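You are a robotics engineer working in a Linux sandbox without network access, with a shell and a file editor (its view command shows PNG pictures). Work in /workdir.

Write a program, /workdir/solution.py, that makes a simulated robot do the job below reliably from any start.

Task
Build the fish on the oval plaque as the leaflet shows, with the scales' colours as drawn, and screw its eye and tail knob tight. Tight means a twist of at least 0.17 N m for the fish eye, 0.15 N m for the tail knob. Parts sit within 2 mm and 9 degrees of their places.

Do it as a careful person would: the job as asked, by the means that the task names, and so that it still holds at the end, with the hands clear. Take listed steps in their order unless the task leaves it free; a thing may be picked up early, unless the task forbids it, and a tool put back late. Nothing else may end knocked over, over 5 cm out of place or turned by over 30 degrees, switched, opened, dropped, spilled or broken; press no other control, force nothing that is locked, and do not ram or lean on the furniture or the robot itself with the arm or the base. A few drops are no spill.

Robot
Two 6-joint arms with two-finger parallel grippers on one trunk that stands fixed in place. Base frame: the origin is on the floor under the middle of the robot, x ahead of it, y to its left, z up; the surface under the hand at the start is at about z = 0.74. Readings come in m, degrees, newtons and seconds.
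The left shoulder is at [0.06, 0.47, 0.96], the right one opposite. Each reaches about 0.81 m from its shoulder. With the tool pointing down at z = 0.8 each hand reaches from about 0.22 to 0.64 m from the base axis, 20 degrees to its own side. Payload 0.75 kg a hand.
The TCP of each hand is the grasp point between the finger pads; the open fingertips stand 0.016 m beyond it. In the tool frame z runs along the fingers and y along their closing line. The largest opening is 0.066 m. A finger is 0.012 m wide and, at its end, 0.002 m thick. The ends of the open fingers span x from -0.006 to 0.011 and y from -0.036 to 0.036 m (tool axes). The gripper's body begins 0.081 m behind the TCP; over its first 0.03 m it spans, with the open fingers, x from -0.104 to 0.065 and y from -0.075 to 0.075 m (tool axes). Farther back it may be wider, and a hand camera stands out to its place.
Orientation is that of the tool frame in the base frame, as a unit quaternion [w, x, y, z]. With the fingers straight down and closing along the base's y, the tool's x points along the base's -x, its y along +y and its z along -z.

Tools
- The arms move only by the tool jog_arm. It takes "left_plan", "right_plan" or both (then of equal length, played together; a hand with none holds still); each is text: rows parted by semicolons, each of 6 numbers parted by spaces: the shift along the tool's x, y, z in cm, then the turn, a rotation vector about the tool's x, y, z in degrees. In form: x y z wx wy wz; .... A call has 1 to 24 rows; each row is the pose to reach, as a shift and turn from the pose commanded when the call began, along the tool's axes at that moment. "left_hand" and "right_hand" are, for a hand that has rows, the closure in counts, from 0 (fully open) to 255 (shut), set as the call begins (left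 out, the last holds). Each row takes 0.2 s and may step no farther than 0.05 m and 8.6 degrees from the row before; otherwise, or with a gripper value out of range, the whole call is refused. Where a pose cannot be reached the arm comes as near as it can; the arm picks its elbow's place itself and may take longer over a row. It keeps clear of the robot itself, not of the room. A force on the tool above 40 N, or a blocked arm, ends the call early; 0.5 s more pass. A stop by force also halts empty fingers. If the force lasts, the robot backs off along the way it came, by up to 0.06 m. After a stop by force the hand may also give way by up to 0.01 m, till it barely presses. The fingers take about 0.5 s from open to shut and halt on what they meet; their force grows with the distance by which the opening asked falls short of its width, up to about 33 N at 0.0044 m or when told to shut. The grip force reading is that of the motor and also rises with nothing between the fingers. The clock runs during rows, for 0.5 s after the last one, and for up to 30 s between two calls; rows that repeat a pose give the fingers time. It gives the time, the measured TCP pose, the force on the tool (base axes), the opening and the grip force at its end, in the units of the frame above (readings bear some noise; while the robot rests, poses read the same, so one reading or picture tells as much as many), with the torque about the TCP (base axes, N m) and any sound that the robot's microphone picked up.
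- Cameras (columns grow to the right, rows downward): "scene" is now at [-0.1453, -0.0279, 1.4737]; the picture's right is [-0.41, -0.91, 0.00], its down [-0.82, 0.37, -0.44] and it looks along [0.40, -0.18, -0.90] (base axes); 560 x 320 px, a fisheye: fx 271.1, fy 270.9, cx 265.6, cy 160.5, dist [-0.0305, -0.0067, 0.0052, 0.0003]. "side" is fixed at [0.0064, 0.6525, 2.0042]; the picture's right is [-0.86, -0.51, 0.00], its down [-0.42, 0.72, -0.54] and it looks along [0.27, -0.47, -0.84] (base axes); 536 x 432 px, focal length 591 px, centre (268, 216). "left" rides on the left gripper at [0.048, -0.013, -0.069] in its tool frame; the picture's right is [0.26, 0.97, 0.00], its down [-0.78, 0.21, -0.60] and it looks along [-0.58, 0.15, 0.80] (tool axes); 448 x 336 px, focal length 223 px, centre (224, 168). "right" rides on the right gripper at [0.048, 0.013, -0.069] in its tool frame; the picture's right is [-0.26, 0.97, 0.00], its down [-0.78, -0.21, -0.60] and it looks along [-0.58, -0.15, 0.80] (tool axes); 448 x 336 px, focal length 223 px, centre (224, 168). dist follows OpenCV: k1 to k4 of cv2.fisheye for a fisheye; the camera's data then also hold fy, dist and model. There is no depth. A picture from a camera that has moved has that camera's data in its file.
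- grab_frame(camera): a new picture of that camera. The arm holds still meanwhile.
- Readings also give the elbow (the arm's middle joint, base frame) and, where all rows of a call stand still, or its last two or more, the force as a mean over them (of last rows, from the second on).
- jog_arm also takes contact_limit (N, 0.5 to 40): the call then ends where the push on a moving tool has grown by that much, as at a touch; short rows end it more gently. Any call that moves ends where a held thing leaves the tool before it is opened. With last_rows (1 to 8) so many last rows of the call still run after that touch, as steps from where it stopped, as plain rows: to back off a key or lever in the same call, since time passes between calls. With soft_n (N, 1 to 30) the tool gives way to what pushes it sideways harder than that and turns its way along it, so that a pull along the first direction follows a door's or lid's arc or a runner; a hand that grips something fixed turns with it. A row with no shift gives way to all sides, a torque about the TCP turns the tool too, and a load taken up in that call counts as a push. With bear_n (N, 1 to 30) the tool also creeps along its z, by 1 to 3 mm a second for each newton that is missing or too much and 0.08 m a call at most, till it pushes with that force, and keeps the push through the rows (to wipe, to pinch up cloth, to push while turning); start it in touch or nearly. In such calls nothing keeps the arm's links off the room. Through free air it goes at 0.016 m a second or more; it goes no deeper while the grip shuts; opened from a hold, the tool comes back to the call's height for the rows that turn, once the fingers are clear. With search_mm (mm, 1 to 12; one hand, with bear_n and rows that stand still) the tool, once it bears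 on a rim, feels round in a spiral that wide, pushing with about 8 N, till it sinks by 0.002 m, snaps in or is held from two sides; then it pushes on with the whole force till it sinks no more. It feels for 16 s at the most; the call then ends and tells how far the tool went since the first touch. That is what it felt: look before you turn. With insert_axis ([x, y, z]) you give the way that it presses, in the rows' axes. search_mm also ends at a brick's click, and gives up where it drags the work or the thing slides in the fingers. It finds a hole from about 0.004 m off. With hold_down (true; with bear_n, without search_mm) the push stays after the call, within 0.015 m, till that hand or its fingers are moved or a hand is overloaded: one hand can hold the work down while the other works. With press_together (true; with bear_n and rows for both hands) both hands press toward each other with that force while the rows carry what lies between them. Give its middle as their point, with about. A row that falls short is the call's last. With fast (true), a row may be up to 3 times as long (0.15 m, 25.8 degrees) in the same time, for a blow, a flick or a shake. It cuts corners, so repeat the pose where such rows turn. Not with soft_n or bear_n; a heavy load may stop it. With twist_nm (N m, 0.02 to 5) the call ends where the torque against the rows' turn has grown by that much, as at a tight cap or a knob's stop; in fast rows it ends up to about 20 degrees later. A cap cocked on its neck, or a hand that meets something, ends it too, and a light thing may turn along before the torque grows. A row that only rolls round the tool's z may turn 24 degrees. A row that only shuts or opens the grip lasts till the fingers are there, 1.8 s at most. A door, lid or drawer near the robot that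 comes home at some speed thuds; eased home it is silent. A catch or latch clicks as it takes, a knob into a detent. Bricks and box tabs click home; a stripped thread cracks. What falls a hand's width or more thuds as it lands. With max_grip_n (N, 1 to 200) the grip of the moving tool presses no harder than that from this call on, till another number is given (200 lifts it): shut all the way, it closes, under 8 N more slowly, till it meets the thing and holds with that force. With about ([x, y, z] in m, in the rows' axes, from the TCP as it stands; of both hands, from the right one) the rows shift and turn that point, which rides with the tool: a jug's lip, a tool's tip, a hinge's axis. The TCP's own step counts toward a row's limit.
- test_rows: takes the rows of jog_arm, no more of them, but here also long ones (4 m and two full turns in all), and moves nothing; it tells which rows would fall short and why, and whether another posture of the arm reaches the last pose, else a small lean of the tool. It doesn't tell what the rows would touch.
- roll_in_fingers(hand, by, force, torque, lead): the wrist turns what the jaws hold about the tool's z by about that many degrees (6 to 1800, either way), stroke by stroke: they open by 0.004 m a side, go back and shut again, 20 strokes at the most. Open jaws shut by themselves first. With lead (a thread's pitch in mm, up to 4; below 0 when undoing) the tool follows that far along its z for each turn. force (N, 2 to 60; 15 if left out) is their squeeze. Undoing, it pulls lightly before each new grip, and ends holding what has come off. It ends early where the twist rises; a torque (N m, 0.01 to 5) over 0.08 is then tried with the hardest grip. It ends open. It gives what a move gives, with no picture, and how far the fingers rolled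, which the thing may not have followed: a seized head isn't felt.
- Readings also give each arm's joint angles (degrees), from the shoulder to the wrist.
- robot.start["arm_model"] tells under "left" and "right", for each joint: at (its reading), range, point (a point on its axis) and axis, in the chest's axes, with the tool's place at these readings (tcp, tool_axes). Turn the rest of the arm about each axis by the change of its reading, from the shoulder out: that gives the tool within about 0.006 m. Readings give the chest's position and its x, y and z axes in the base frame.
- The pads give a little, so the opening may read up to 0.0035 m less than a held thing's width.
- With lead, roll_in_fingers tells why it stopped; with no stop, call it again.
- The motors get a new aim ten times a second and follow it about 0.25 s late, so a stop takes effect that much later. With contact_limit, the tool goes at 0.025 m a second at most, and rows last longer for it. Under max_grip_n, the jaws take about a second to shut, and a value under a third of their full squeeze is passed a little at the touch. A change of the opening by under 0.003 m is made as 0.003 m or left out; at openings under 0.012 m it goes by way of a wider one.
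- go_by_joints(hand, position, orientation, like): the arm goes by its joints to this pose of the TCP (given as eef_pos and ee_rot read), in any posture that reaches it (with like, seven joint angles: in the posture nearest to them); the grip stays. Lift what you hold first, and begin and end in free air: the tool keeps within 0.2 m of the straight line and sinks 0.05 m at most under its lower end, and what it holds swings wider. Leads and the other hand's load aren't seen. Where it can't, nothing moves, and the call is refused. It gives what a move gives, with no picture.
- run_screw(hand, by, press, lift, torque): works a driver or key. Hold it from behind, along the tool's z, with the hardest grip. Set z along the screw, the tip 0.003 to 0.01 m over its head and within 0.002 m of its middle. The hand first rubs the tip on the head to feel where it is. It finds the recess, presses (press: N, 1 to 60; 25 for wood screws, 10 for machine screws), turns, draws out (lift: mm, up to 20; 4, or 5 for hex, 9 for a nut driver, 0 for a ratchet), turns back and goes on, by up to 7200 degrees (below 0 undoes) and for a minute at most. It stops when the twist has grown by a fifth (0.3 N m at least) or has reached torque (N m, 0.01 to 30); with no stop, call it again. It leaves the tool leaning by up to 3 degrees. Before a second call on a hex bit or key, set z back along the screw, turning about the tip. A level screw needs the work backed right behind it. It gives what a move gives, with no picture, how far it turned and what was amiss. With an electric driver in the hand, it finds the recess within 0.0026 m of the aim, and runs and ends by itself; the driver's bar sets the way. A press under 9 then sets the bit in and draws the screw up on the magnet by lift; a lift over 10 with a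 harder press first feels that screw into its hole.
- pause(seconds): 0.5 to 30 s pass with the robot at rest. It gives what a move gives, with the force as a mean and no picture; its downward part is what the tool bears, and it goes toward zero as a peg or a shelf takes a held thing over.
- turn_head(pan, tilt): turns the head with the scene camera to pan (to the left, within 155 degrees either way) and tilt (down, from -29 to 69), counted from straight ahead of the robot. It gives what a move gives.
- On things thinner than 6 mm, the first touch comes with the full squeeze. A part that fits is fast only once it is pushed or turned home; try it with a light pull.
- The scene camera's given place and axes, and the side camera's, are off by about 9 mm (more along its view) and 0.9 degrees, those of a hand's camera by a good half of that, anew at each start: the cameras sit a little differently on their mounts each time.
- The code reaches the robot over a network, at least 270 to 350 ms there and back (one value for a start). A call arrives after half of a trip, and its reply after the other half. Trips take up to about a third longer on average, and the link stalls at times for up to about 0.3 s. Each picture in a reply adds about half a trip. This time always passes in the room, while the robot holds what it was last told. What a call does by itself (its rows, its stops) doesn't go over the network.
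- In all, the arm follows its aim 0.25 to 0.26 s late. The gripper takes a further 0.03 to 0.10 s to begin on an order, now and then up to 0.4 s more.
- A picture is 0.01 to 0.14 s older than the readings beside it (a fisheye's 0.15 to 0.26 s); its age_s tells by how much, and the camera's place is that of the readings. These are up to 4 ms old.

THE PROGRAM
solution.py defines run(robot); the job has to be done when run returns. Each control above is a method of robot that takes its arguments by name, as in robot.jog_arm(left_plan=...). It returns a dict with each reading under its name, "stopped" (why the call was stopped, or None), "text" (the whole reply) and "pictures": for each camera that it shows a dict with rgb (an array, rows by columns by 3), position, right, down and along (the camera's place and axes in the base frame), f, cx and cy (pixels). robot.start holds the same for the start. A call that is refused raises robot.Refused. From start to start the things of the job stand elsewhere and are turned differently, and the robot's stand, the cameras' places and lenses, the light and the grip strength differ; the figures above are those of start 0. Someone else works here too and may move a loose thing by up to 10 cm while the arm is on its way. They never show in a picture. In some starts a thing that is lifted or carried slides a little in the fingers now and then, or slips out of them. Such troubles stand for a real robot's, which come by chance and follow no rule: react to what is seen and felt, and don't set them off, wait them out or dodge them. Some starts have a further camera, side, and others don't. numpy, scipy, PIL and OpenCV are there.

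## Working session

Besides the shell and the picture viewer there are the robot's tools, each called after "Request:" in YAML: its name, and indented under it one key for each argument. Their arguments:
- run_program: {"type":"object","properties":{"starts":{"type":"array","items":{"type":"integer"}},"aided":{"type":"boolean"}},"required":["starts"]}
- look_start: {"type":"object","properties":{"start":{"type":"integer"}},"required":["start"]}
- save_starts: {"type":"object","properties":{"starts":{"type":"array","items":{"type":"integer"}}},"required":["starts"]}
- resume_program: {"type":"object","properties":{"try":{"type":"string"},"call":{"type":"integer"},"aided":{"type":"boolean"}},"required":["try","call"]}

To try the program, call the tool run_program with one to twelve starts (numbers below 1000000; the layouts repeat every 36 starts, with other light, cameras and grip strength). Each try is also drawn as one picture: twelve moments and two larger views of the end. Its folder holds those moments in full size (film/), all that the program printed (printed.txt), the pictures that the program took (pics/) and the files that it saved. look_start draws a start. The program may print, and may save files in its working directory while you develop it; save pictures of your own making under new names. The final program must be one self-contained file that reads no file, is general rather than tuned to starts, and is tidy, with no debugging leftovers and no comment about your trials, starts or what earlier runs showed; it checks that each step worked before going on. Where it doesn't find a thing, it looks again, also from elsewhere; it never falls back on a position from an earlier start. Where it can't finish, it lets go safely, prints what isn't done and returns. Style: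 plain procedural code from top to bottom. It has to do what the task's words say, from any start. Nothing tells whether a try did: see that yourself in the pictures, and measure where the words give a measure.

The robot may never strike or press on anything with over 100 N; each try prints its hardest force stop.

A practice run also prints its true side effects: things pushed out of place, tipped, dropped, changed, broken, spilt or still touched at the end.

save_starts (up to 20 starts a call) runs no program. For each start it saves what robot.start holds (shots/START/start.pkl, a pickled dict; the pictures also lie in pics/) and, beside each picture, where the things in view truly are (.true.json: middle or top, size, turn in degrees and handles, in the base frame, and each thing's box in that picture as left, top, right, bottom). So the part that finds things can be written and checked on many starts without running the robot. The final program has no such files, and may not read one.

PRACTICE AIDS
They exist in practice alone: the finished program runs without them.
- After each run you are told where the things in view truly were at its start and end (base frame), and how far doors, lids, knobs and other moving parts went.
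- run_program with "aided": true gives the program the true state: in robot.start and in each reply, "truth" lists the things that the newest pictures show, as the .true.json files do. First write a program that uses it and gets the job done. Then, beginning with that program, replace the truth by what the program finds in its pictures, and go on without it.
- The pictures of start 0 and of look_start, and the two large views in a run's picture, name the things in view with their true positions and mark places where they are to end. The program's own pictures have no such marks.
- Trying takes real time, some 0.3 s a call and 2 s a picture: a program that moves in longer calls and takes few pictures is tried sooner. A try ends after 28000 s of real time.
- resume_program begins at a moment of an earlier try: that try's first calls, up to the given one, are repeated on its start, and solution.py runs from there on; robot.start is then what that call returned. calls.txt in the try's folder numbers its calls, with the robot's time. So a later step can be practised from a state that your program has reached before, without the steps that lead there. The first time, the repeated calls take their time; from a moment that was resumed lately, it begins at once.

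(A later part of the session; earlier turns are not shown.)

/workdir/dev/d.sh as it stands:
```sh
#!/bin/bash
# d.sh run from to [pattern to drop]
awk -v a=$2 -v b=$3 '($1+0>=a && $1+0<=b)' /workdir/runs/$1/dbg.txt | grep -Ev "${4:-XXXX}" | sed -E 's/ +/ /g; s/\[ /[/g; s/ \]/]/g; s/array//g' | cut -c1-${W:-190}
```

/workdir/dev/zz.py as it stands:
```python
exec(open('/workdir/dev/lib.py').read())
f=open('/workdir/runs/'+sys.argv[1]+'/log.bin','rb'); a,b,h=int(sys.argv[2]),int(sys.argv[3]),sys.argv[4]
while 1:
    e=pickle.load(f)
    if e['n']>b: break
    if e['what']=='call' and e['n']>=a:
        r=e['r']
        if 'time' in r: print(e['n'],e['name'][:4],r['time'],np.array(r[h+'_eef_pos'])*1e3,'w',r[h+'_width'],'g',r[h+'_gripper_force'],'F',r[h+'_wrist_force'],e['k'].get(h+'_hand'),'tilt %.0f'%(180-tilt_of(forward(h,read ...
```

```bash
cd /workdir && cat src/65_search.py; cat dev/v2.py; cat dev/zf.py
```

```text
# ---------------------------------------------------------------- looking for what is lost

SEARCH_PLACES = [np.array([x, y, TABLE_Z]) for x in (0.3, 0.55) for y in np.arange(-0.8, 0.41, 0.2)]


def viewpoint(job, arm, point, distance, turn):
    """An easy tool pose from which a point shows, about that far round from the shoulder's side, and its cost."""
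    extras = np.array([0, 0.015, 0.03, 0.06])
    tools = np.array([[[aimed_at(arm, point, axes, distance + extra) for extra in extras] for axes in row] for row in GRASP_AXES])
    cost = effort(job, arm.hand, tools) + np.abs(wrap(HEADINGS - bearing(arm, point) - turn))[:, None, None] / 20 + 60 * extras
    cost += np.where(apply_each(tools, HAND_POINTS)[..., 2].min(-1) < TABLE_Z + 0.06, np.inf, 0)
    return tools[np.unravel_index(cost.argmin(), cost.shape)], cost.min()


def look_at(job, arm, point, distance, turn):
    """A picture of a point; None if the arm finds no place to take it from."""
    tool, cost = viewpoint(job, arm, point, distance, turn)
    if np.isinf(cost):
        return None
    make_room(job, arm, tool)
    travel(job, arm, tool, None if arm.load else OPEN)
    return look(job, arm)


def handiest_arm(job, point):
    return min(job.arms.values(), key=lambda arm: norm(point - SHOULDER[arm.hand]) + 0.15 * norm(point - arm.command[:3, 3]))


def regain_plaque(job):
    """Looks at the plaque from above, and finds it anew if it has been moved; False if it doesn't show."""
    last = job.plaque.T
    for side in (0, 70, -70):
        view = look_at(job, job.arms["right"], last[:3, 3], 0.3, side)
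        for T in plaque_guesses(view, camera_pose(job.known, view), last) if view else []:
            job.plaque.T = at_height(flat(T), last[2, 3])
            loosen(job.known, job.plaque, 0.005, 3, tilt=0.1)
            if track_work(job, view) and match(view, RIM, expect(job.known, view, job.plaque).T, view.free) > 0.12:
                return True
    job.plaque.T = last
    return False


def missing_kinds(job):
    """The kinds of which the steps that are left need more than are known."""
    return [kind for kind in LOOSE_KINDS if sum(p.kind is kind for p in job.parts) < sum(s.kind is kind for s in job.steps)]


def unexplained(job, view):
    """The view without the pixels that known parts take up."""
    camera = inv(camera_pose(job.known, view))
    masks = silhouettes(job, view)[0] + [paint(view, part.kind.shape, camera @ part.T) > 0 for part in job.parts]
    return altered(view, free=view.free & ~grow(union(masks, view.free), 2))


def check_parts(job, view):
    """Measures the plaque and the loose parts that a view shows well, and forgets those that are gone."""
    camera = inv(camera_pose(job.known, view))
    if share_shown(view, PLAQUE, camera @ job.plaque.T) > 0.3:
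        jostle(job.known, job.plaque, 1 * MM, 0.4)
        track_work(job, view)
    for part in sorted(job.parts, key=lambda part: norm((camera @ part.T)[:3, 3])):
        if norm((camera @ part.T)[:3, 3]) < 0.32 and share_shown(view, part.kind, camera @ part.T) == 1:
            jostle(job.known, part, 2 * MM, 4)
            if not track_part(job, view, part, least=0.35):
                dbg('GONE!', name_of(part), part.T[:2, 3])
                job.parts = without(job.parts, part)


def odd_spots(job, view):
    """The places on the table or the plaque where a view shows something that isn't accounted for."""
    cells = sort_cells(unexplained(job, view), camera_pose(job.known, view), job.arms[view.hand].wood)
    odd = opened(closed(cells.part, 1) & cells.shown, 2)
    odd |= cells.outlined & ~grow(odd | footprint_map([job.plaque]), 8)
    odd &= closed(job.table, 40) & (clearance(job, GRID) > 0.015)
    return [np.r_[GRID[tuple(blob.T)][:, :2].mean(0), TABLE_Z] for blob in blobs(odd, 170e-6, 0.015)
            if cells.busy[tuple(blob.T)].sum() > 25]


def identify(views, cameras, spot, lift, kinds, wood):
    """The part of one of these kinds that explains best what all the views show at a spot, and its score."""
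    best = Record(merit=0, score=0)
    for kind in kinds:
        for T in [T for view, camera in zip(views, cameras) for T in ways_to_lie(view, camera, kind, spot, lift)]:
            fits = [fit_loose(view, kind, inv(camera) @ T, variances(0.004, 3, 0.004, 3)) for view, camera in zip(views, cameras)]
            colours = [fit and colour_of(view, kind, fit.T, wood) for view, fit in zip(views, fits)]
            if all(colours) and (kind is SCALE or set(colours) & set(LEAST_SCORES[kind.name])):
                score = np.mean([fit.score for fit in fits]) - (0.2 if set(colours) == {"white"} and kind is not EYE else 0)
                merit = (score - 0.002 * sum(fit.strain for fit in fits)) * kind.area ** 0.08
                if merit > best.merit:
                    best = Record(merit=merit, score=score, kind=kind, T=cameras[-1] @ fits[-1].T)
    return best


def inspect(job, spot, kinds):
    """Looks at a spot from two sides, and enters the part that lies there in whatever way."""
    arm, views = handiest_arm(job, spot), []
    for side in (60, -60):
        view = look_at(job, arm, spot, 0.16, side)
        if view:
            check_parts(job, view)
            views.append(unexplained(job, view))
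    lift = 0.02 * under(footprint_map([job.plaque]), spot)
    best = identify(views, [camera_pose(job.known, view) for view in views], spot, lift, kinds, arm.wood)
    dbg('INSPECT!', spot[:2], '%.2f' % best.score, best.score and (best.kind.name, int(tilt_of(best.T)), best.T[:3, 3]))
    if best.score > 0.45:
        fallen = tilt_of(best.T) > (25 if best.kind in NUTS else 12) or under(footprint_map([job.plaque]), best.T[:3, 3])
        part = new_thing(job, best.kind, "white", best.T, fallen)
        note_colour(job, views[-1], part, inv(camera_pose(job.known, views[-1])) @ best.T)
        loosen(job.known, part, 0.005, 5, *((0.004, 5) if fallen else ()))
        job.parts.append(part)
        track_part(job, views[-1], part)


def look_over(job, place, side, kind):
    """Looks for a part of this kind round a place, and brings what is known there up to date; True if it finds one."""
    count = sum(part.kind is kind for part in job.parts)
    view = look_at(job, handiest_arm(job, place), place, 0.27, side)
    if view:
        check_parts(job, view)
        for spot in sorted(odd_spots(job, view), key=lambda spot: norm(spot - place))[:4]:
            kinds = [k for k in LOOSE_KINDS if k in missing_kinds(job) or k is kind and sum(p.kind is k for p in job.parts) <= count]
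            if kinds and norm(spot - place) < 0.22 and not under(footprint_map(job.parts), spot):
                inspect(job, spot, kinds)
    return sum(part.kind is kind for part in job.parts) > count


def search_table(job, kind, failures):
    """Looks for a part of this kind all over the table, from another side after each failure."""
    likeliest = job.lost.get(kind.name, job.plaque.T[:3, 3] + [0, 0.4 if kind is SCALE else -0.4, 0])
    places = sorted(SEARCH_PLACES, key=lambda place: norm(place - likeliest))
    return any(look_over(job, place, (0, 90, -90)[failures % 3], kind) for place in places)


# usage: v2.py out cols run:n,n,n ...   full views with fits overlaid (o suffix)
exec(open('/workdir/dev/lib.py').read())
ims=[];lab=[]
for a in sys.argv[3:]:
    run,ns=a.split(':'); L,V=stream(run)
    for n in ns.split(','):
        k=min(V,key=lambda i:abs(i-int(n.rstrip('o'))-.1)); v=V[k]; im=bgr(v)
        if n[-1]=='o':
            for e in L:
                if e['what']=='fit' and e['view']==k and e['fit'] and e['kind']: overlay(v,KINDS[e['kind']].shape,e['fit']['T'],im)
        ims.append(im); lab.append(run[4:]+' '+str(k))
mont(ims,int(sys.argv[2]),'/workdir/v/'+sys.argv[1]+'.png',1,lab)
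# zoomed fits: zf.py cols size maxscore run:n,n
exec(open('/workdir/dev/lib.py').read())
ims=[];lab=[]
for a in sys.argv[4:]:
    run,ns=a.split(':'); L,V=stream(run)
    for n in map(int,ns.split(',')):
        for e in L:
            if e['what']=='fit' and e['view']==n and e['fit'] and e['kind'] and e['kind']!='plaque' and e['fit']['score']<float(sys.argv[3]):
                ims.append(show(V[n],KINDS[e['kind']].shape,e['fit']['T'],int(sys.argv[2]))); lab.append('%s %d %.2f'%(run[9:],n,e['fit']['score']))
mont(ims,int(sys.argv[1]),'/workdir/v/a.png',1,lab)
```

```bash
cd /workdir && W=190 dev/d.sh 024_start40 549 610 'track_' | head -70; python3 dev/v2.py a 3 024_start40:529o,538o,541o,551o,565o,585o
```

```text
549 STOPPED jog_arm stopped in row 13 (right hand): the torque grew by the amount asked; the commanded pose is now the measured one
551 fit measure_load 551 tail knob 0.41 strain 3.0 x [1.44 0.71 -0.59 -0.1 -0.1 -0.9]
551 fit measure_load 551 tail knob 0.73 strain 0.9 x [2.91 1.49 -1.39 1.51 -5.35 -4.12]
551 SLID [2.91 1.49 -1.39 1.51 -5.35 -4.12]
551 CATCH [5.35 -10.74 -2.57 -7.83 -4.77 -150.34] [-0.4, 0.4, 1.2]
552 stuck
554 fit measure_load 554 tail knob 0.16 strain 2.8 x [-1.21 -0.49 0.96 0.06 -0.15 -0.04]
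554 fit measure_load 554 tail knob 0.68 strain 2.5 x [-4.63 -1.26 3.06 -1.42 4.86 -2.6]
554 SLID [-4.63 -1.26 3.06 -1.42 4.86 -2.6]
554 aim [-6.2 -2.3 25.63 -1.69 4.76 -2.33] held [-5.71 -1.74 21.57]
556 fit measure_load 556 tail knob 0.77 strain 0.5 x [0.21 0.17 0.58 0.11 0.41 0.]
556 fit measure_load 556 tail knob 0.75 strain 0.2 x [0.57 0.26 1.44 -0.26 1.28 -0.03]
556 aim [1.44 1.72 15.67 0.01 0.07 0.11] held [-5.45 -1.8 20.98]
557 dab [0. 0.] 0 [0.77 -0.53 5.45 -0.07 -0.07 0.02] [0.5, -1.0, 2.8]
560 fit measure_load 560 tail knob 0.15 strain 0.3 x [-0.3 -0.22 0.43 -0.09 0.17 0.29]
560 fit measure_load 560 tail knob 0.20 strain 0.9 x [0.34 -0.3 3.21 -2.93 5.84 2.58]
560 CATCH [2.47 -5.28 -0.88 0.46 0.49 67.25] [3.2, 1.1, 1.9]
561 stuck
563 fit measure_load 563 tail knob 0.38 strain 1.6 x [0.72 -0.1 0.91 -0.13 0.07 1.37]
563 fit measure_load 563 tail knob 0.11 strain 1.6 x [3.56 2.28 1.04 -1.62 3.38 -2.29]
563 aim [1.71 -1.65 23.84 -0.29 -0.62 1.85] held [-5.12 -1.33 20.65]
565 fit measure_load 565 tail knob 0.48 strain 2.5 x [1.02 -0. 1.05 -0.22 0.05 1.3]
565 fit measure_load 565 tail knob 0.60 strain 3.2 x [3.1 0.28 5.89 -1.85 2.96 5.93]
565 SLID [3.1 0.28 5.89 -1.85 2.96 5.93]
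565 aim [3.28 0.24 17.74 -1.97 2.6 4.44] held [-2.88 -0.6 15.65]
566 dab [0. -0.75] 0 [0.45 -0.77 5.47 -0.05 -0.06 -0.04] [0.9, -0.2, 3.4]
569 fit measure_load 569 tail knob 0.12 strain 0.3 x [0.4 0.08 -0.35 -0.02 -0.03 0.2]
569 fit measure_load 569 tail knob 0.10 strain 0.1 x [1.05 0.53 -0.16 -0.34 0.93 -0.92]
569 CATCH [-1.66 -0.59 0.21 -3.01 -2.12 75.68] [-3.2, 1.4, 4.7]
572 fit pose_on_seat 572 tail knob 0.22 strain 2.3 x [0.52 0.39 -3.69 -0.05 0.22 -0.29]
577 HEIGHT -5.2 False [0.63 -0.17 -0.14 -0.03 -0.31 -0.34] 0.0043
580 fit pose_on_seat 580 tail knob 0.20 strain 2.6 x [-0.3 -0.49 -3.5 0.19 -0.2 -0.08]
581 HEIGHT 0.6 False [-0.46 -0.16 1.14 0.01 0. -0.01] 0.0043
584 fit pose_on_seat 584 tail knob 0.17 strain 1.8 x [-0.38 -0.35 -2.64 0.16 -0.04 -0.05]
585 HEIGHT 1.4 False [-1.12 -0.54 1.76 0.07 0.23 0.28] 0.0043
595 SEARCH tail knob
607 fit <genexpr> 603 tail knob 0.69 strain 0.4 x [0.93 -1.02 0.53 -0.11 -1.46 0.3]
607 fit <genexpr> 603 tail knob 0.65 strain 0.0 x [0.32 -0.25 0.16 0.24 0.04 -0.07]
607 fit fit_loose 603 tail knob 0.68 strain 0.4 x [-0.46 -0.12 -0.35 0.13 -1.74 -0.19]
607 fit <genexpr> 607 tail knob 0.01 strain 0.3 x [-0.21 -0.78 -2.12 0.18 -0.17 0.]
607 fit <genexpr> 607 tail knob 0.10 strain 0.4 x [-0.14 0.13 -2.65 0.03 -0.24 -0.]
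607 fit fit_loose 607 tail knob 0.03 strain 9.6 x [-1.31 -0.81 -12.31 -0.31 -0.36 0.02]
607 fit <genexpr> 603 tail knob 0.65 strain 0.3 x [-0.76 0.31 0.31 0.64 1.18 0.05]
607 fit <genexpr> 603 tail knob 0.60 strain 0.3 x [-1.38 -0.1 0.92 1.2 0.1 0.16]
607 fit fit_loose 603 tail knob 0.66 strain 0.4 x [-1.49 0.23 0.81 0.85 1.18 -0.12]
607 fit <genexpr> 607 tail knob 0.53 strain 3.2 x [-2.95 -2.18 5.08 -2.64 0.09 0.01]
607 fit <genexpr> 607 tail knob 0.53 strain 7.3 x [-2.21 -4.1 8.6 -2.97 -1.64 0.09]
607 fit fit_loose 607 tail knob 0.54 strain 7.1 x [-1.59 -4.06 8.55 -2.83 -1.97 0.12]
607 fit <genexpr> 603 tail knob 0.60 strain 11.2 x [-6.76 -4.29 -10.04 -1.67 2.19 0.28]
607 fit <genexpr> 603 tail knob 0.55 strain 0.1 x [-0.49 -0.26 0.59 -0.22 -0.83 -0.15]
607 fit fit_loose 603 tail knob 0.54 strain 0.2 x [0.03 0.4 0.21 0.71 -0.84 -0.2]
607 fit <genexpr> 607 tail knob 0.40 strain 9.5 x [1.72 -4.76 -9.82 -4.07 0.03 -0.09]
607 fit <genexpr> 607 tail knob 0.31 strain 7.5 x [1.54 -4.96 -9.4 -1.34 0.96 0.08]
607 fit fit_loose 607 tail knob 0.40 strain 8.6 x [-0.6 -5.3 -9.49 -3.1 1.26 -0.01]
607 fit <genexpr> 603 tail knob 0.51 strain 0.5 x [0.05 -0.8 0.32 -0.46 1.84 0.36]
607 fit <genexpr> 603 tail knob 0.51 strain 0.4 x [-1.46 -0.14 -0.95 -1.09 0.56 0.18]
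607 fit fit_loose 603 tail knob 0.55 strain 0.9 x [-0.06 -0.36 -0.14 0.46 2.81 -0.12]
607 fit <genexpr> 607 tail knob 0.11 strain 3.0 x [-0.64 -5.56 -3.93 -0.63 -0.06 0.02]
607 fit <genexpr> 607 tail knob 0.10 strain 3.5 x [-0.11 -5.69 -4.66 -0.97 0.47 -0.]
607 fit fit_loose 607 tail knob 0.13 strain 4.3 x [-0.59 -6.03 -4.93 -1.89 0.87 -0.04]
607 fit <genexpr> 603 tail knob 0.02 strain 0.1 x [-0.14 1.39 0.48 -0.19 0.17 -0.]
607 fit <genexpr> 603 tail knob 0.04 strain 0.0 x [-0.12 -0.07 -0.55 0.17 0.24 -0.01]
607 fit fit_loose 603 tail knob 0.03 strain 0.1 x [0.06 0.78 -1.25 -0.11 0.12 -0.04]
607 fit <genexpr> 607 tail knob 0.63 strain 2.0 x [-5.59 -0.43 0.61 0.22 -0.49 -0.03]
607 fit <genexpr> 607 tail knob 0.61 strain 0.8 x [-3.47 -0.17 0.36 0.38 -0.54 -0.01]
607 fit fit_loose 607 tail knob 0.63 strain 2.4 x [-6.06 -0.46 0.64 0.23 -0.38 -0.]
607 fit <genexpr> 603 tail knob 0.41 strain 8.7 x [-6.24 -5.19 -8.3 1.12 1.27 -0.08]
607 fit <genexpr> 603 tail knob 0.34 strain 8.6 x [-5.86 -5.02 -8.66 0.89 1.11 -0.07]
607 fit fit_loose 603 tail knob 0.39 strain 8.2 x [-6.02 -5.15 -8.02 1.02 0.94 0.14]
607 fit <genexpr> 607 tail knob 0.62 strain 0.2 x [-1.74 0.12 0.18 -0.45 0.04 -0.11]
```

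View /workdir/v/a.png

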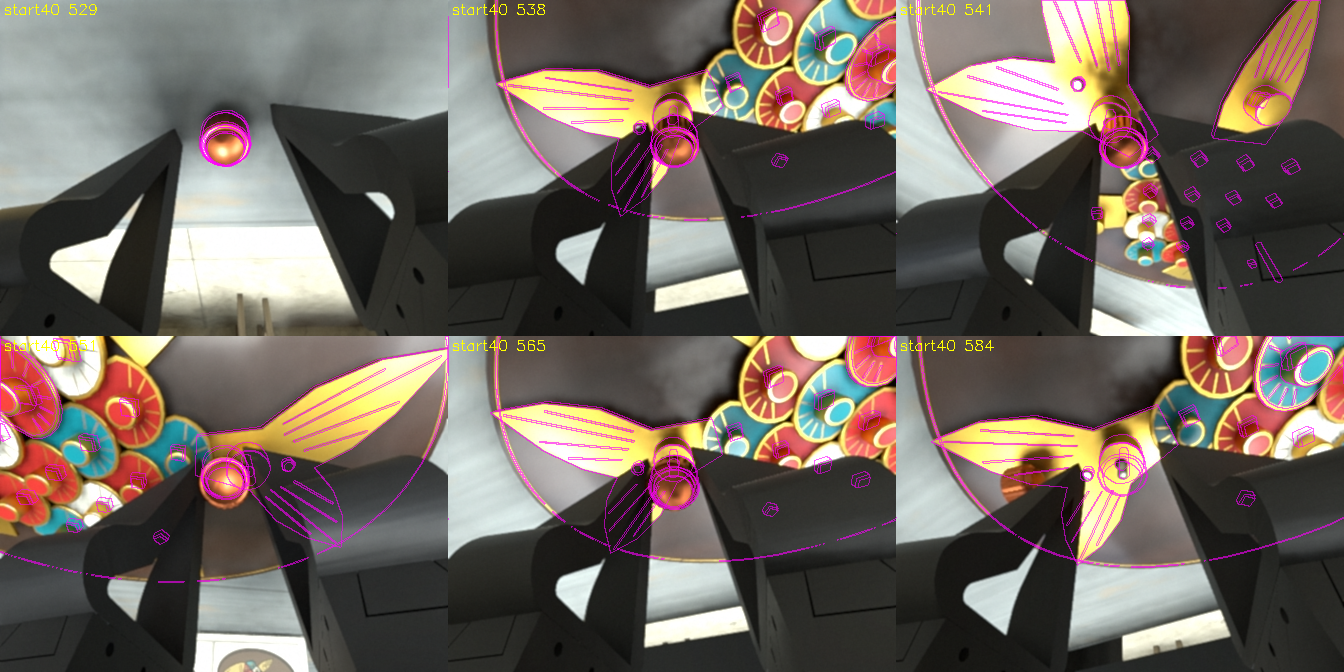

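```bash
cd /workdir && python3 dev/zf.py 6 220 1 024_start40:529,534,536,538,541,544,551,554,556,560,563,565,569; python3 dev/zz.py 024_start40 528 572 right | cut -c1-150
```

```text
528 jog_ 879.8 [ 244.7 -872.2  757.1] w 0.0439 g 0.0 F [-1.3, 3.4, 3.3] 85 tilt 3
530 jog_ 882.0 [ 243.9 -872.7  756.7] w 0.0208 g 22.0 F [-4.2, 7.1, 3.8] 255 tilt 3
531 jog_ 884.2 [ 243.2 -874.8  834.4] w 0.0195 g 21.8 F [0.2, -0.1, -5.4] None tilt 3
532 jog_ 890.0 [ 323.9 -581.1  837.2] w 0.0195 g 22.1 F [7.1, -3.0, -3.7] None tilt 3
533 jog_ 895.4 [ 393.9 -335.6  824.7] w 0.0195 g 22.1 F [0.2, 0.8, 2.4] None tilt 3
535 jog_ 898.0 [ 396.6 -336.   813.8] w 0.0195 g 22.2 F [-0.2, 1.2, 2.1] None tilt 3
537 jog_ 900.2 [ 397.1 -336.7  806.9] w 0.0195 g 21.8 F [-6.2, -1.4, 1.0] None tilt 2
539 jog_ 903.1 [ 399.4 -336.6  800.3] w 0.0195 g 21.9 F [1.7, 0.7, 7.7] None tilt 2
540 jog_ 908.7 [ 400.7 -339.3  799.5] w 0.0195 g 21.6 F [-0.2, -1.0, 9.5] None tilt 2
542 jog_ 913.7 [ 399.7 -334.8  799.3] w 0.0195 g 22.0 F [-2.4, 1.1, 6.5] None tilt 2
543 jog_ 915.5 [ 400.2 -336.5  816.7] w 0.0195 g 22.9 F [2.9, 1.3, -5.6] None tilt 2
545 jog_ 918.0 [ 399.5 -337.9  807.1] w 0.0195 g 22.3 F [1.3, 0.7, 2.9] None tilt 2
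547 jog_ 920.8 [ 400.  -336.2  799.7] w 0.0195 g 22.0 F [1.1, -0.2, 5.4] None tilt 2
548 jog_ 921.9 [ 400.9 -336.6  798. ] w 0.0195 g 22.6 F [-0.2, -1.5, 9.8] None tilt 2
549 jog_ 925.7 [ 394.3 -346.6  793.2] w 0.0195 g 22.2 F [2.6, 2.0, 3.1] None tilt 4
550 go_b 926.7 [ 394.3 -346.7  793.2] w 0.0195 g 21.5 F [-0.4, 0.4, 1.2] None tilt 4
552 jog_ 930.0 [ 395.9 -348.4  793.5] w 0.0195 g 22.0 F [2.2, 0.0, -2.2] None tilt 4
553 jog_ 932.2 [ 397.  -337.7  817.9] w 0.0195 g 21.8 F [0.3, -0.2, -6.1] None tilt 7
555 jog_ 934.5 [ 403.6 -336.7  808.8] w 0.0195 g 22.2 F [6.2, 2.6, -1.9] None tilt 3
557 jog_ 937.3 [ 401.9 -337.9  798.4] w 0.0195 g 21.6 F [0.5, -1.0, 2.8] None tilt 3
558 jog_ 938.3 [ 402.4 -337.4  794.4] w 0.0195 g 21.8 F [0.9, 0.2, 2.9] None tilt 3
559 jog_ 944.7 [ 399.1 -336.6  792.4] w 0.0195 g 21.8 F [3.2, 1.1, 1.9] None tilt 3
561 jog_ 949.8 [ 398.2 -336.7  792.1] w 0.0195 g 21.8 F [0.5, -0.1, -0.5] None tilt 3
562 jog_ 951.8 [ 401.4 -339.4  815.1] w 0.0195 g 22.0 F [-0.3, -0.3, -6.6] None tilt 3
564 jog_ 954.3 [ 401.5 -337.8  804.3] w 0.0195 g 21.9 F [-0.3, 0.5, 2.9] None tilt 3
566 jog_ 957.1 [ 397.9 -336.7  791.9] w 0.0195 g 21.8 F [0.9, -0.2, 3.4] None tilt 3
567 jog_ 958.1 [ 398.1 -336.1  790.1] w 0.0195 g 22.1 F [-0.2, -0.5, 7.1] None tilt 3
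568 jog_ 966.9 [ 395.1 -332.1  787.7] w 0.0195 g 22.0 F [-3.2, 1.4, 4.7] None tilt 2
570 jog_ 970.8 [ 395.  -331.9  787.7] w 0.0363 g 0.0 F [-2.7, -1.6, -0.3] 116 tilt 2
571 jog_ 974.2 [ 396.2 -335.2  786.4] w 0.0363 g 0.1 F [0.6, -0.4, 1.8] None tilt 3
```

View /workdir/v/a.png

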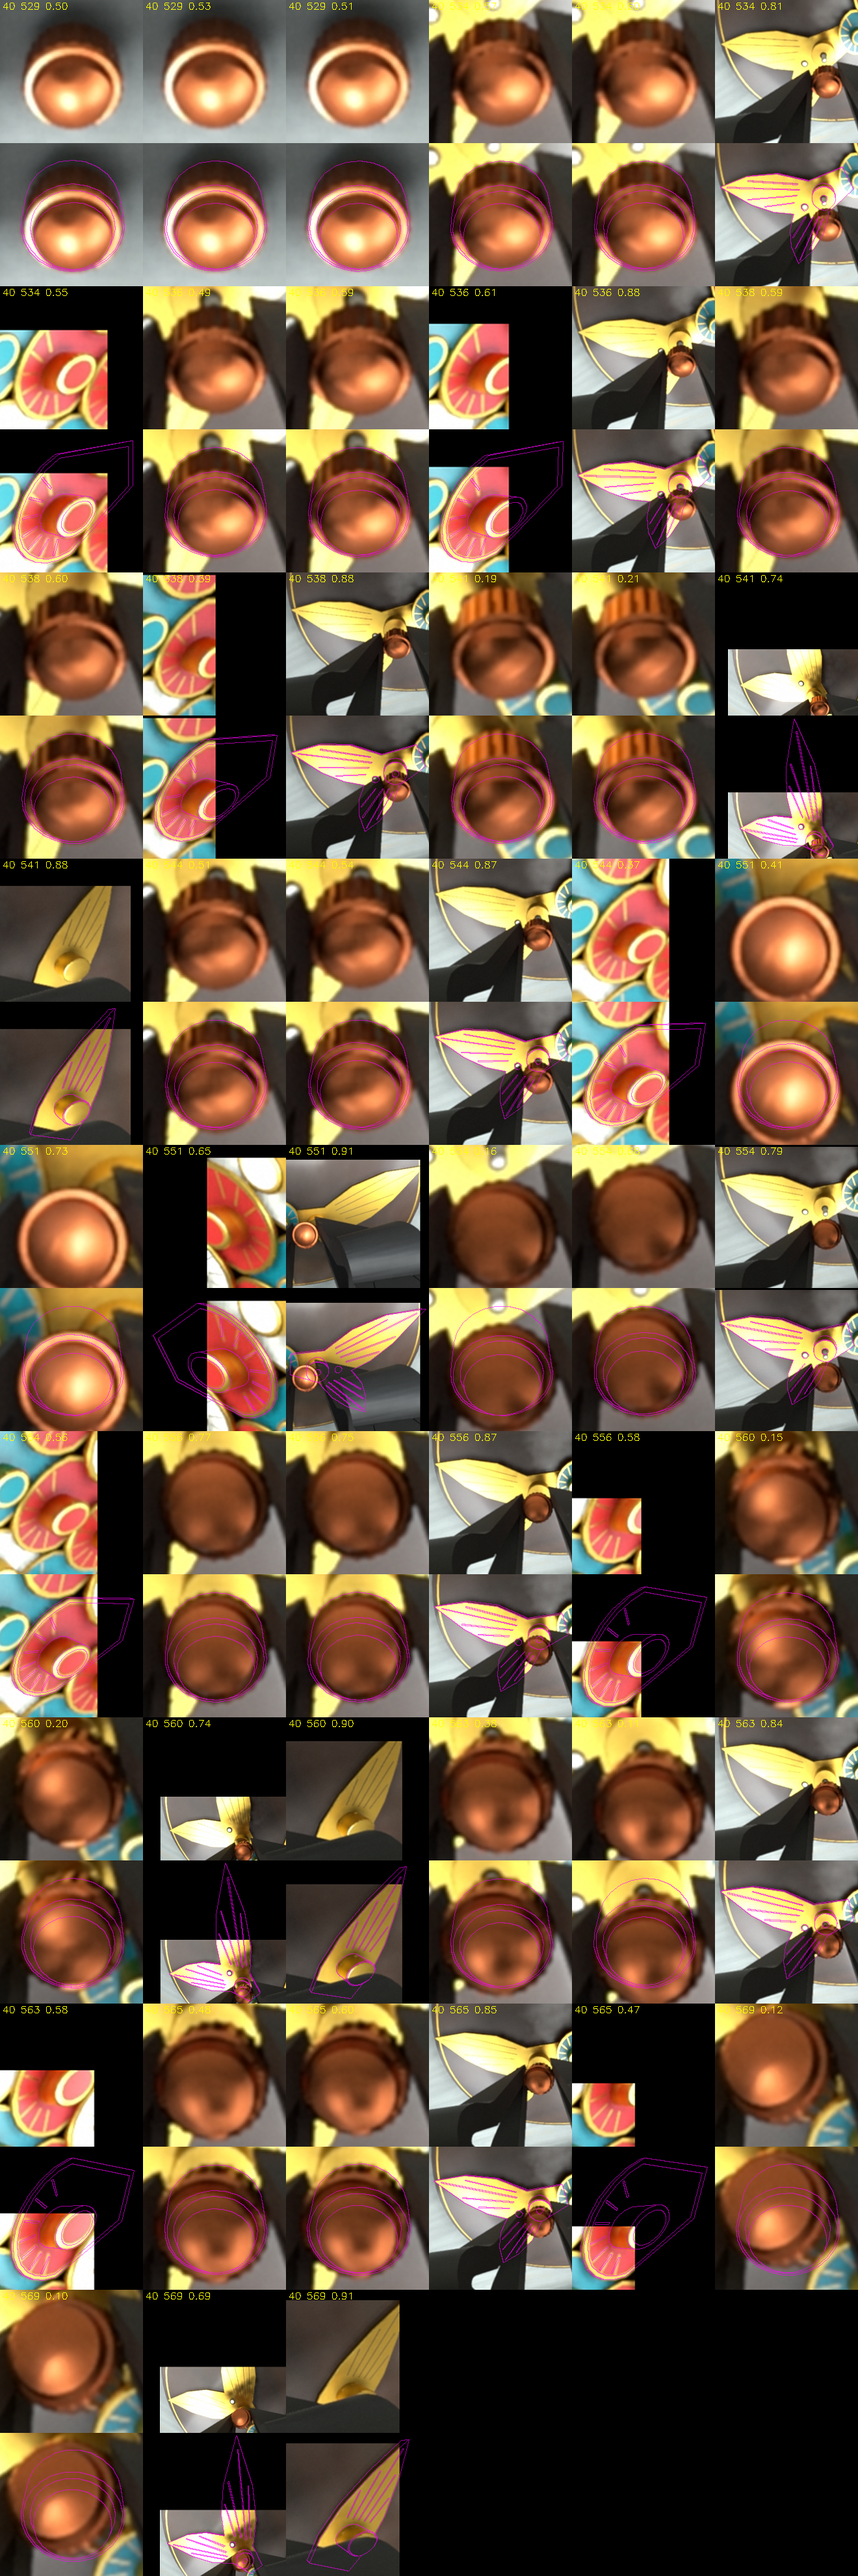

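```bash
cd /workdir && W=190 dev/d.sh 024_start40 585 600 | head -30; python3 dev/v2.py a 3 024_start40:572,590,592,594,597,600; cat src/50_move.py
```

```text
585 HEIGHT 1.4 False [-1.12 -0.54 1.76 0.07 0.23 0.28] 0.0043
590 fit track_plaque 590 plaque 0.24 strain 1.9 x [0.37 -1.83 -0.99 -0.27 0.07 -0.44]
590 fit track_work 590 head 0.77 strain 3.1 x [-2.24 -1.81 -1.01 0.84 1.08 1.02]
590 fit track_work 590 tail 0.75 strain 4.6 x [0.02 -0.98 2.03 -0.15 0.41 0.15]
592 fit track_plaque 592 plaque 0.70 strain 0.7 x [-2.05 0.19 -0.16 -0.02 0.18 -0.16]
592 fit track_work 592 tail 0.74 strain 4.1 x [-0.05 0.74 1.18 -0.6 0.66 -0.01]
592 fit track_work 592 fin 0.92 strain 10.2 x [-0.01 0.58 1.95 -1.28 -1.85 0.07]
595 fit track_plaque 595 plaque 0.46 strain 1.1 x [-2.64 -0.47 -0.71 0.02 0.26 -0.07]
595 fit track_work 595 tail 0.60 strain 3.5 x [0.15 1.03 0.6 -0.19 -0.55 0.07]
595 fit track_work 595 head 0.58 strain 0.9 x [-0.45 -0.05 -0.31 0.14 0.53 0.32]
595 SEARCH tail knob
597 fit track_plaque 597 plaque 0.64 strain 2.1 x [-2.3 -1.06 0.52 0.04 0.28 -0.35]
597 fit track_work 597 fin 0.88 strain 2.4 x [-1.01 0.79 -0.19 -0.49 0.54 0.33]
597 fit track_work 597 tail 0.44 strain 0.6 x [0.38 -0.08 -0.15 0.34 -0.16 -0.37]
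599 fit track_plaque 599 plaque 0.94 strain 0.5 x [-0.81 1.41 0.1 0.21 0.07 0.03]
599 fit track_work 599 fin 0.95 strain 7.6 x [1.29 0.08 1.03 -1.02 -0.27 0.5]
599 fit track_work 599 scale 0.90 strain 1.3 x [0.5 -0.3 0.13 0.4 0.29 -0.63]
# ---------------------------------------------------------------- moving and looking

OPEN = 0.066
TRAVEL_Z = TABLE_Z + 0.097
ROOMY_X = 0.39
PARKS = {"left": pose(tool_axes(0), [0.36, 0.47, 0.9]), "right": pose(tool_axes(0), [0.36, -0.47, 0.9])}
HAND_POINTS = np.array([[x, y * side, z] for side in (1, -1) for x, y, z in (
    (4, 20, 16), (20, 60, -25), (-25, 60, -25), (25, 75, -50), (-30, 75, -50), (75, 35, -60), (65, 75, -81),
    (-40, 75, -81), (-104, 40, -81), (-104, 40, -115), (80, 75, -130), (-60, 75, -180))]) * MM


def ask(job, control, **arguments):
    reply = getattr(job.robot, control)(**arguments)
    if "time" in reply:
        job.reading = reply
        for arm in job.arms.values():
            arm.q = read_joints(reply, arm.hand)
    return reply


def tool_pose(job, arm):
    return true_tool(job.known, arm.hand, arm.q)


def opening(job, arm):
    return job.reading[arm.hand + "_width"]


def raised(T, height):
    return shift(0, 0, height) @ T


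def backed(tool, distance):
    return tool @ shift(0, 0, -distance)


def at_height(T, z):
    return raised(T, z - T[2, 3])


def in_reach(job, arm, T):
    return inverse(arm.hand, reading_for(job.known, arm.hand, T))[2] > 26


def swing(job, arm, command):
    """Goes by the joints to a commanded pose; False if the robot finds no way."""
    x, y, z, w = Rotation.from_matrix(command[:3, :3]).as_quat()
    like = np.insert(inverse(arm.hand, command) * JOINT_SIGNS[arm.hand], 2, 0)
    try:
        reply = ask(job, "go_by_joints", hand=arm.hand, position=command[:3, 3].tolist(),
                    orientation=[float(v) for v in (w, x, y, z)], like=like.tolist())
    except job.robot.Refused:
        return False
    arm.command = forward(arm.hand, arm.q) if reply["stopped"] else command
    return True


def relax(job, arm):
    """Commands the arm to rest where it is, after the robot has changed the commanded pose."""
    arm.command = forward(arm.hand, arm.q)
    swing(job, arm, forward(arm.hand, arm.q + trails(arm.hand, arm.q).mean(0)))


def play(job, arm, rows, **options):
    """Plays nudges of the commanded pose in one call; False if the robot refused or stopped."""
    plan = "; ".join(" ".join(f"{value:.4f}" for value in row * np.repeat([100, 1 / DEG], 3)) for row in rows)
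    try:
        reply = ask(job, "jog_arm", **{arm.hand + "_plan": plan}, **options)
    except job.robot.Refused:
        return False
    arm.command = arm.command @ nudge(rows[-1])
    if reply["stopped"] or "out of reach" in reply["text"]:
        relax(job, arm)
    return not reply["stopped"]


def jog(job, arm, commands, width=None):
    """Plays commanded poses, with rows put in where a step is long; False if the robot stopped."""
    options = {} if width is None else {arm.hand + "_hand": int(np.clip(round(255 * (1 - width / OPEN)), 0, 255))}
    poses = []
    for A, B in zip([arm.command] + commands, commands):
        step = gap(A, B)
        count = int(max(norm(step[:3]) / 0.047, norm(step[3:]) / (8.3 * DEG))) + 1
        poses += [A @ nudge(step * (i + 1) / count) for i in range(count)]
    return all(play(job, arm, [gap(arm.command, T) for T in batch], **options)
               for batch in np.array_split(poses, (len(poses) + 23) // 24))


def set_fingers(job, arm, width):
    jog(job, arm, [arm.command] * 3, width)


def line(hand, start, end, stride):
    """Poses along a straight line; the tool turns as it would if each joint went straight."""
    a, b = inverse(hand, start), inverse(hand, end)
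    marks = [forward(hand, a + (b - a) * i / 8) for i in range(9)]
    turn = sum(norm(gap(A, B)[3:]) for A, B in zip(marks, marks[1:]))
    count = int(max(norm(end[:3, 3] - start[:3, 3]) / stride, turn / (7.5 * DEG))) + 1
    return [pose(forward(hand, a + (b - a) * share)[:3, :3], start[:3, 3] + (end[:3, 3] - start[:3, 3]) * share)
            for share in np.arange(1, count + 1) / count]


def follow(job, arm, path, width=None):
    """Takes the tool through true poses; each joint is led by as much as its friction makes it trail."""
    q = arm.q
    trail = np.clip(inverse(arm.hand, arm.command) - q, *trails(arm.hand, q))
    commands = []
    for T in path:
        move = inverse(arm.hand, reading_for(job.known, arm.hand, T)) - q
        taut = np.where(move < 0, *trails(arm.hand, q + move))
        trail += (taut - trail) * np.clip(np.abs(move) / 0.15, 0, 1)
        q = q + move
        commands.append(forward(arm.hand, q + trail))
    return jog(job, arm, commands, width)


def steer(job, arm, T, width=None, stride=0.006):
    """A short straight move till the tool truly is at T."""
    return follow(job, arm, line(arm.hand, tool_pose(job, arm), T, stride), width)


def rise(job, arm, z=TRAVEL_Z):
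    """Straight up, gently at first."""
    T = tool_pose(job, arm)
    heights = [h for h in (0.003, 0.007, 0.013, 0.022, 0.035, 0.055, 0.08) if T[2, 3] + h < z]
    return not heights or follow(job, arm, [raised(T, h) for h in heights] + [at_height(T, z)])


def clearance(job, points):
    """How far each point keeps from the leaflet and from the robot's stand."""
    x, y, z = np.moveaxis(points, -1, 0)
    columns = np.clip((y - GRID_Y[0]) / CELL, 0, len(GRID_Y) - 1).astype(int)
    return np.minimum(job.leaflet[columns] + 0.24 * (z - TABLE_Z) - x, np.maximum(x - 0.174, z - 0.829))


def way_across(job, arm, start, end):
    """A path between two raised poses on which hand and load keep off the table, leaflet and stand."""
    body = HAND_POINTS if arm.load is None else np.r_[HAND_POINTS, apply(arm.held, level(arm.load.kind.outline, 0))]
    wanted = min([0.03] + [clearance(job, apply(T, body)).min() - 0.003 for T in (start, end)])
    near_start, near_end = (shift(ROOMY_X - T[0, 3], 0, 0) @ T for T in (start, end))
    paths = []
    for stops in ([], [near_start], [near_end], [near_start, near_end]):
        path = sum((line(arm.hand, A, B, 0.035) for A, B in zip([start] + stops, stops + [end])), [])
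        path = [raised(T, max(0, TABLE_Z + 0.06 - apply(T, body)[:, 2].min())) for T in path]
        room = min(clearance(job, apply(T, body)).min() for T in path)
        reach = inverse(arm.hand, np.array(path))[:, 2].min() > 25
        paths.append((reach, min(room, wanted), -len(path), path))
        if reach and room >= wanted:
            break
    return max(paths, key=lambda entry: entry[:3])[3]


def travel(job, arm, T, width=None):
    """Up, across and down till the tool truly is at T. The joints rest best after a way down."""
    if not rise(job, arm):
        return False
    over = at_height(T, max(TRAVEL_Z, T[2, 3] + 0.012))
    return follow(job, arm, way_across(job, arm, tool_pose(job, arm), over) + [over] + line(arm.hand, over, T, 0.012), width)


def park(job, arm):
    rise(job, arm)
    if norm(arm.command[:3, 3] - PARKS[arm.hand][:3, 3]) > 0.04:
        follow(job, arm, way_across(job, arm, tool_pose(job, arm), PARKS[arm.hand]))


def make_room(job, arm, *poses):
    """Parks the other arm if it is near these poses."""
    other, side = (job.arms["left"], 1) if arm.hand == "right" else (job.arms["right"], -1)
    if min(side * (other.command[1, 3] - T[1, 3]) for T in poses) < 0.3:
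        park(job, other)


def look(job, arm):
    """A new picture of a hand's camera; the camera's stated place also tells where the joints have crept to."""
    picture = ask(job, "grab_frame", camera=arm.hand)["pictures"][arm.hand]
    arm.q = inverse(arm.hand, inv(arm.stated_bias) @ stated_camera(picture) @ inv(arm.stated_mount))
    view = Record(rgb=picture["rgb"].astype(np.float32), f=picture["f"], softness=0.6, hand=arm.hand, q=arm.q,
                  centre=np.array([picture["cx"], picture["cy"]]) - 0.5, width=opening(job, arm), mount=arm.mount)
    view.free = ~finger_mask(view, arm.mount)
    enter_view(job.known, view)
    return view


def stated_camera(picture):
    return from_axes([picture["right"], picture["down"], picture["along"]], picture["position"])


def bearing(arm, point):
    """The heading from the arm's shoulder to a point."""
    return np.arctan2(*(point - SHOULDER[arm.hand])[1::-1]) / DEG


def aimed_at(arm, point, axes, distance):
    """The tool pose with these axes from which a point shows above the fingers."""
    return pose(axes, point - axes @ apply(arm.mount, np.array([0, -0.36, 0.93]) * distance))
```

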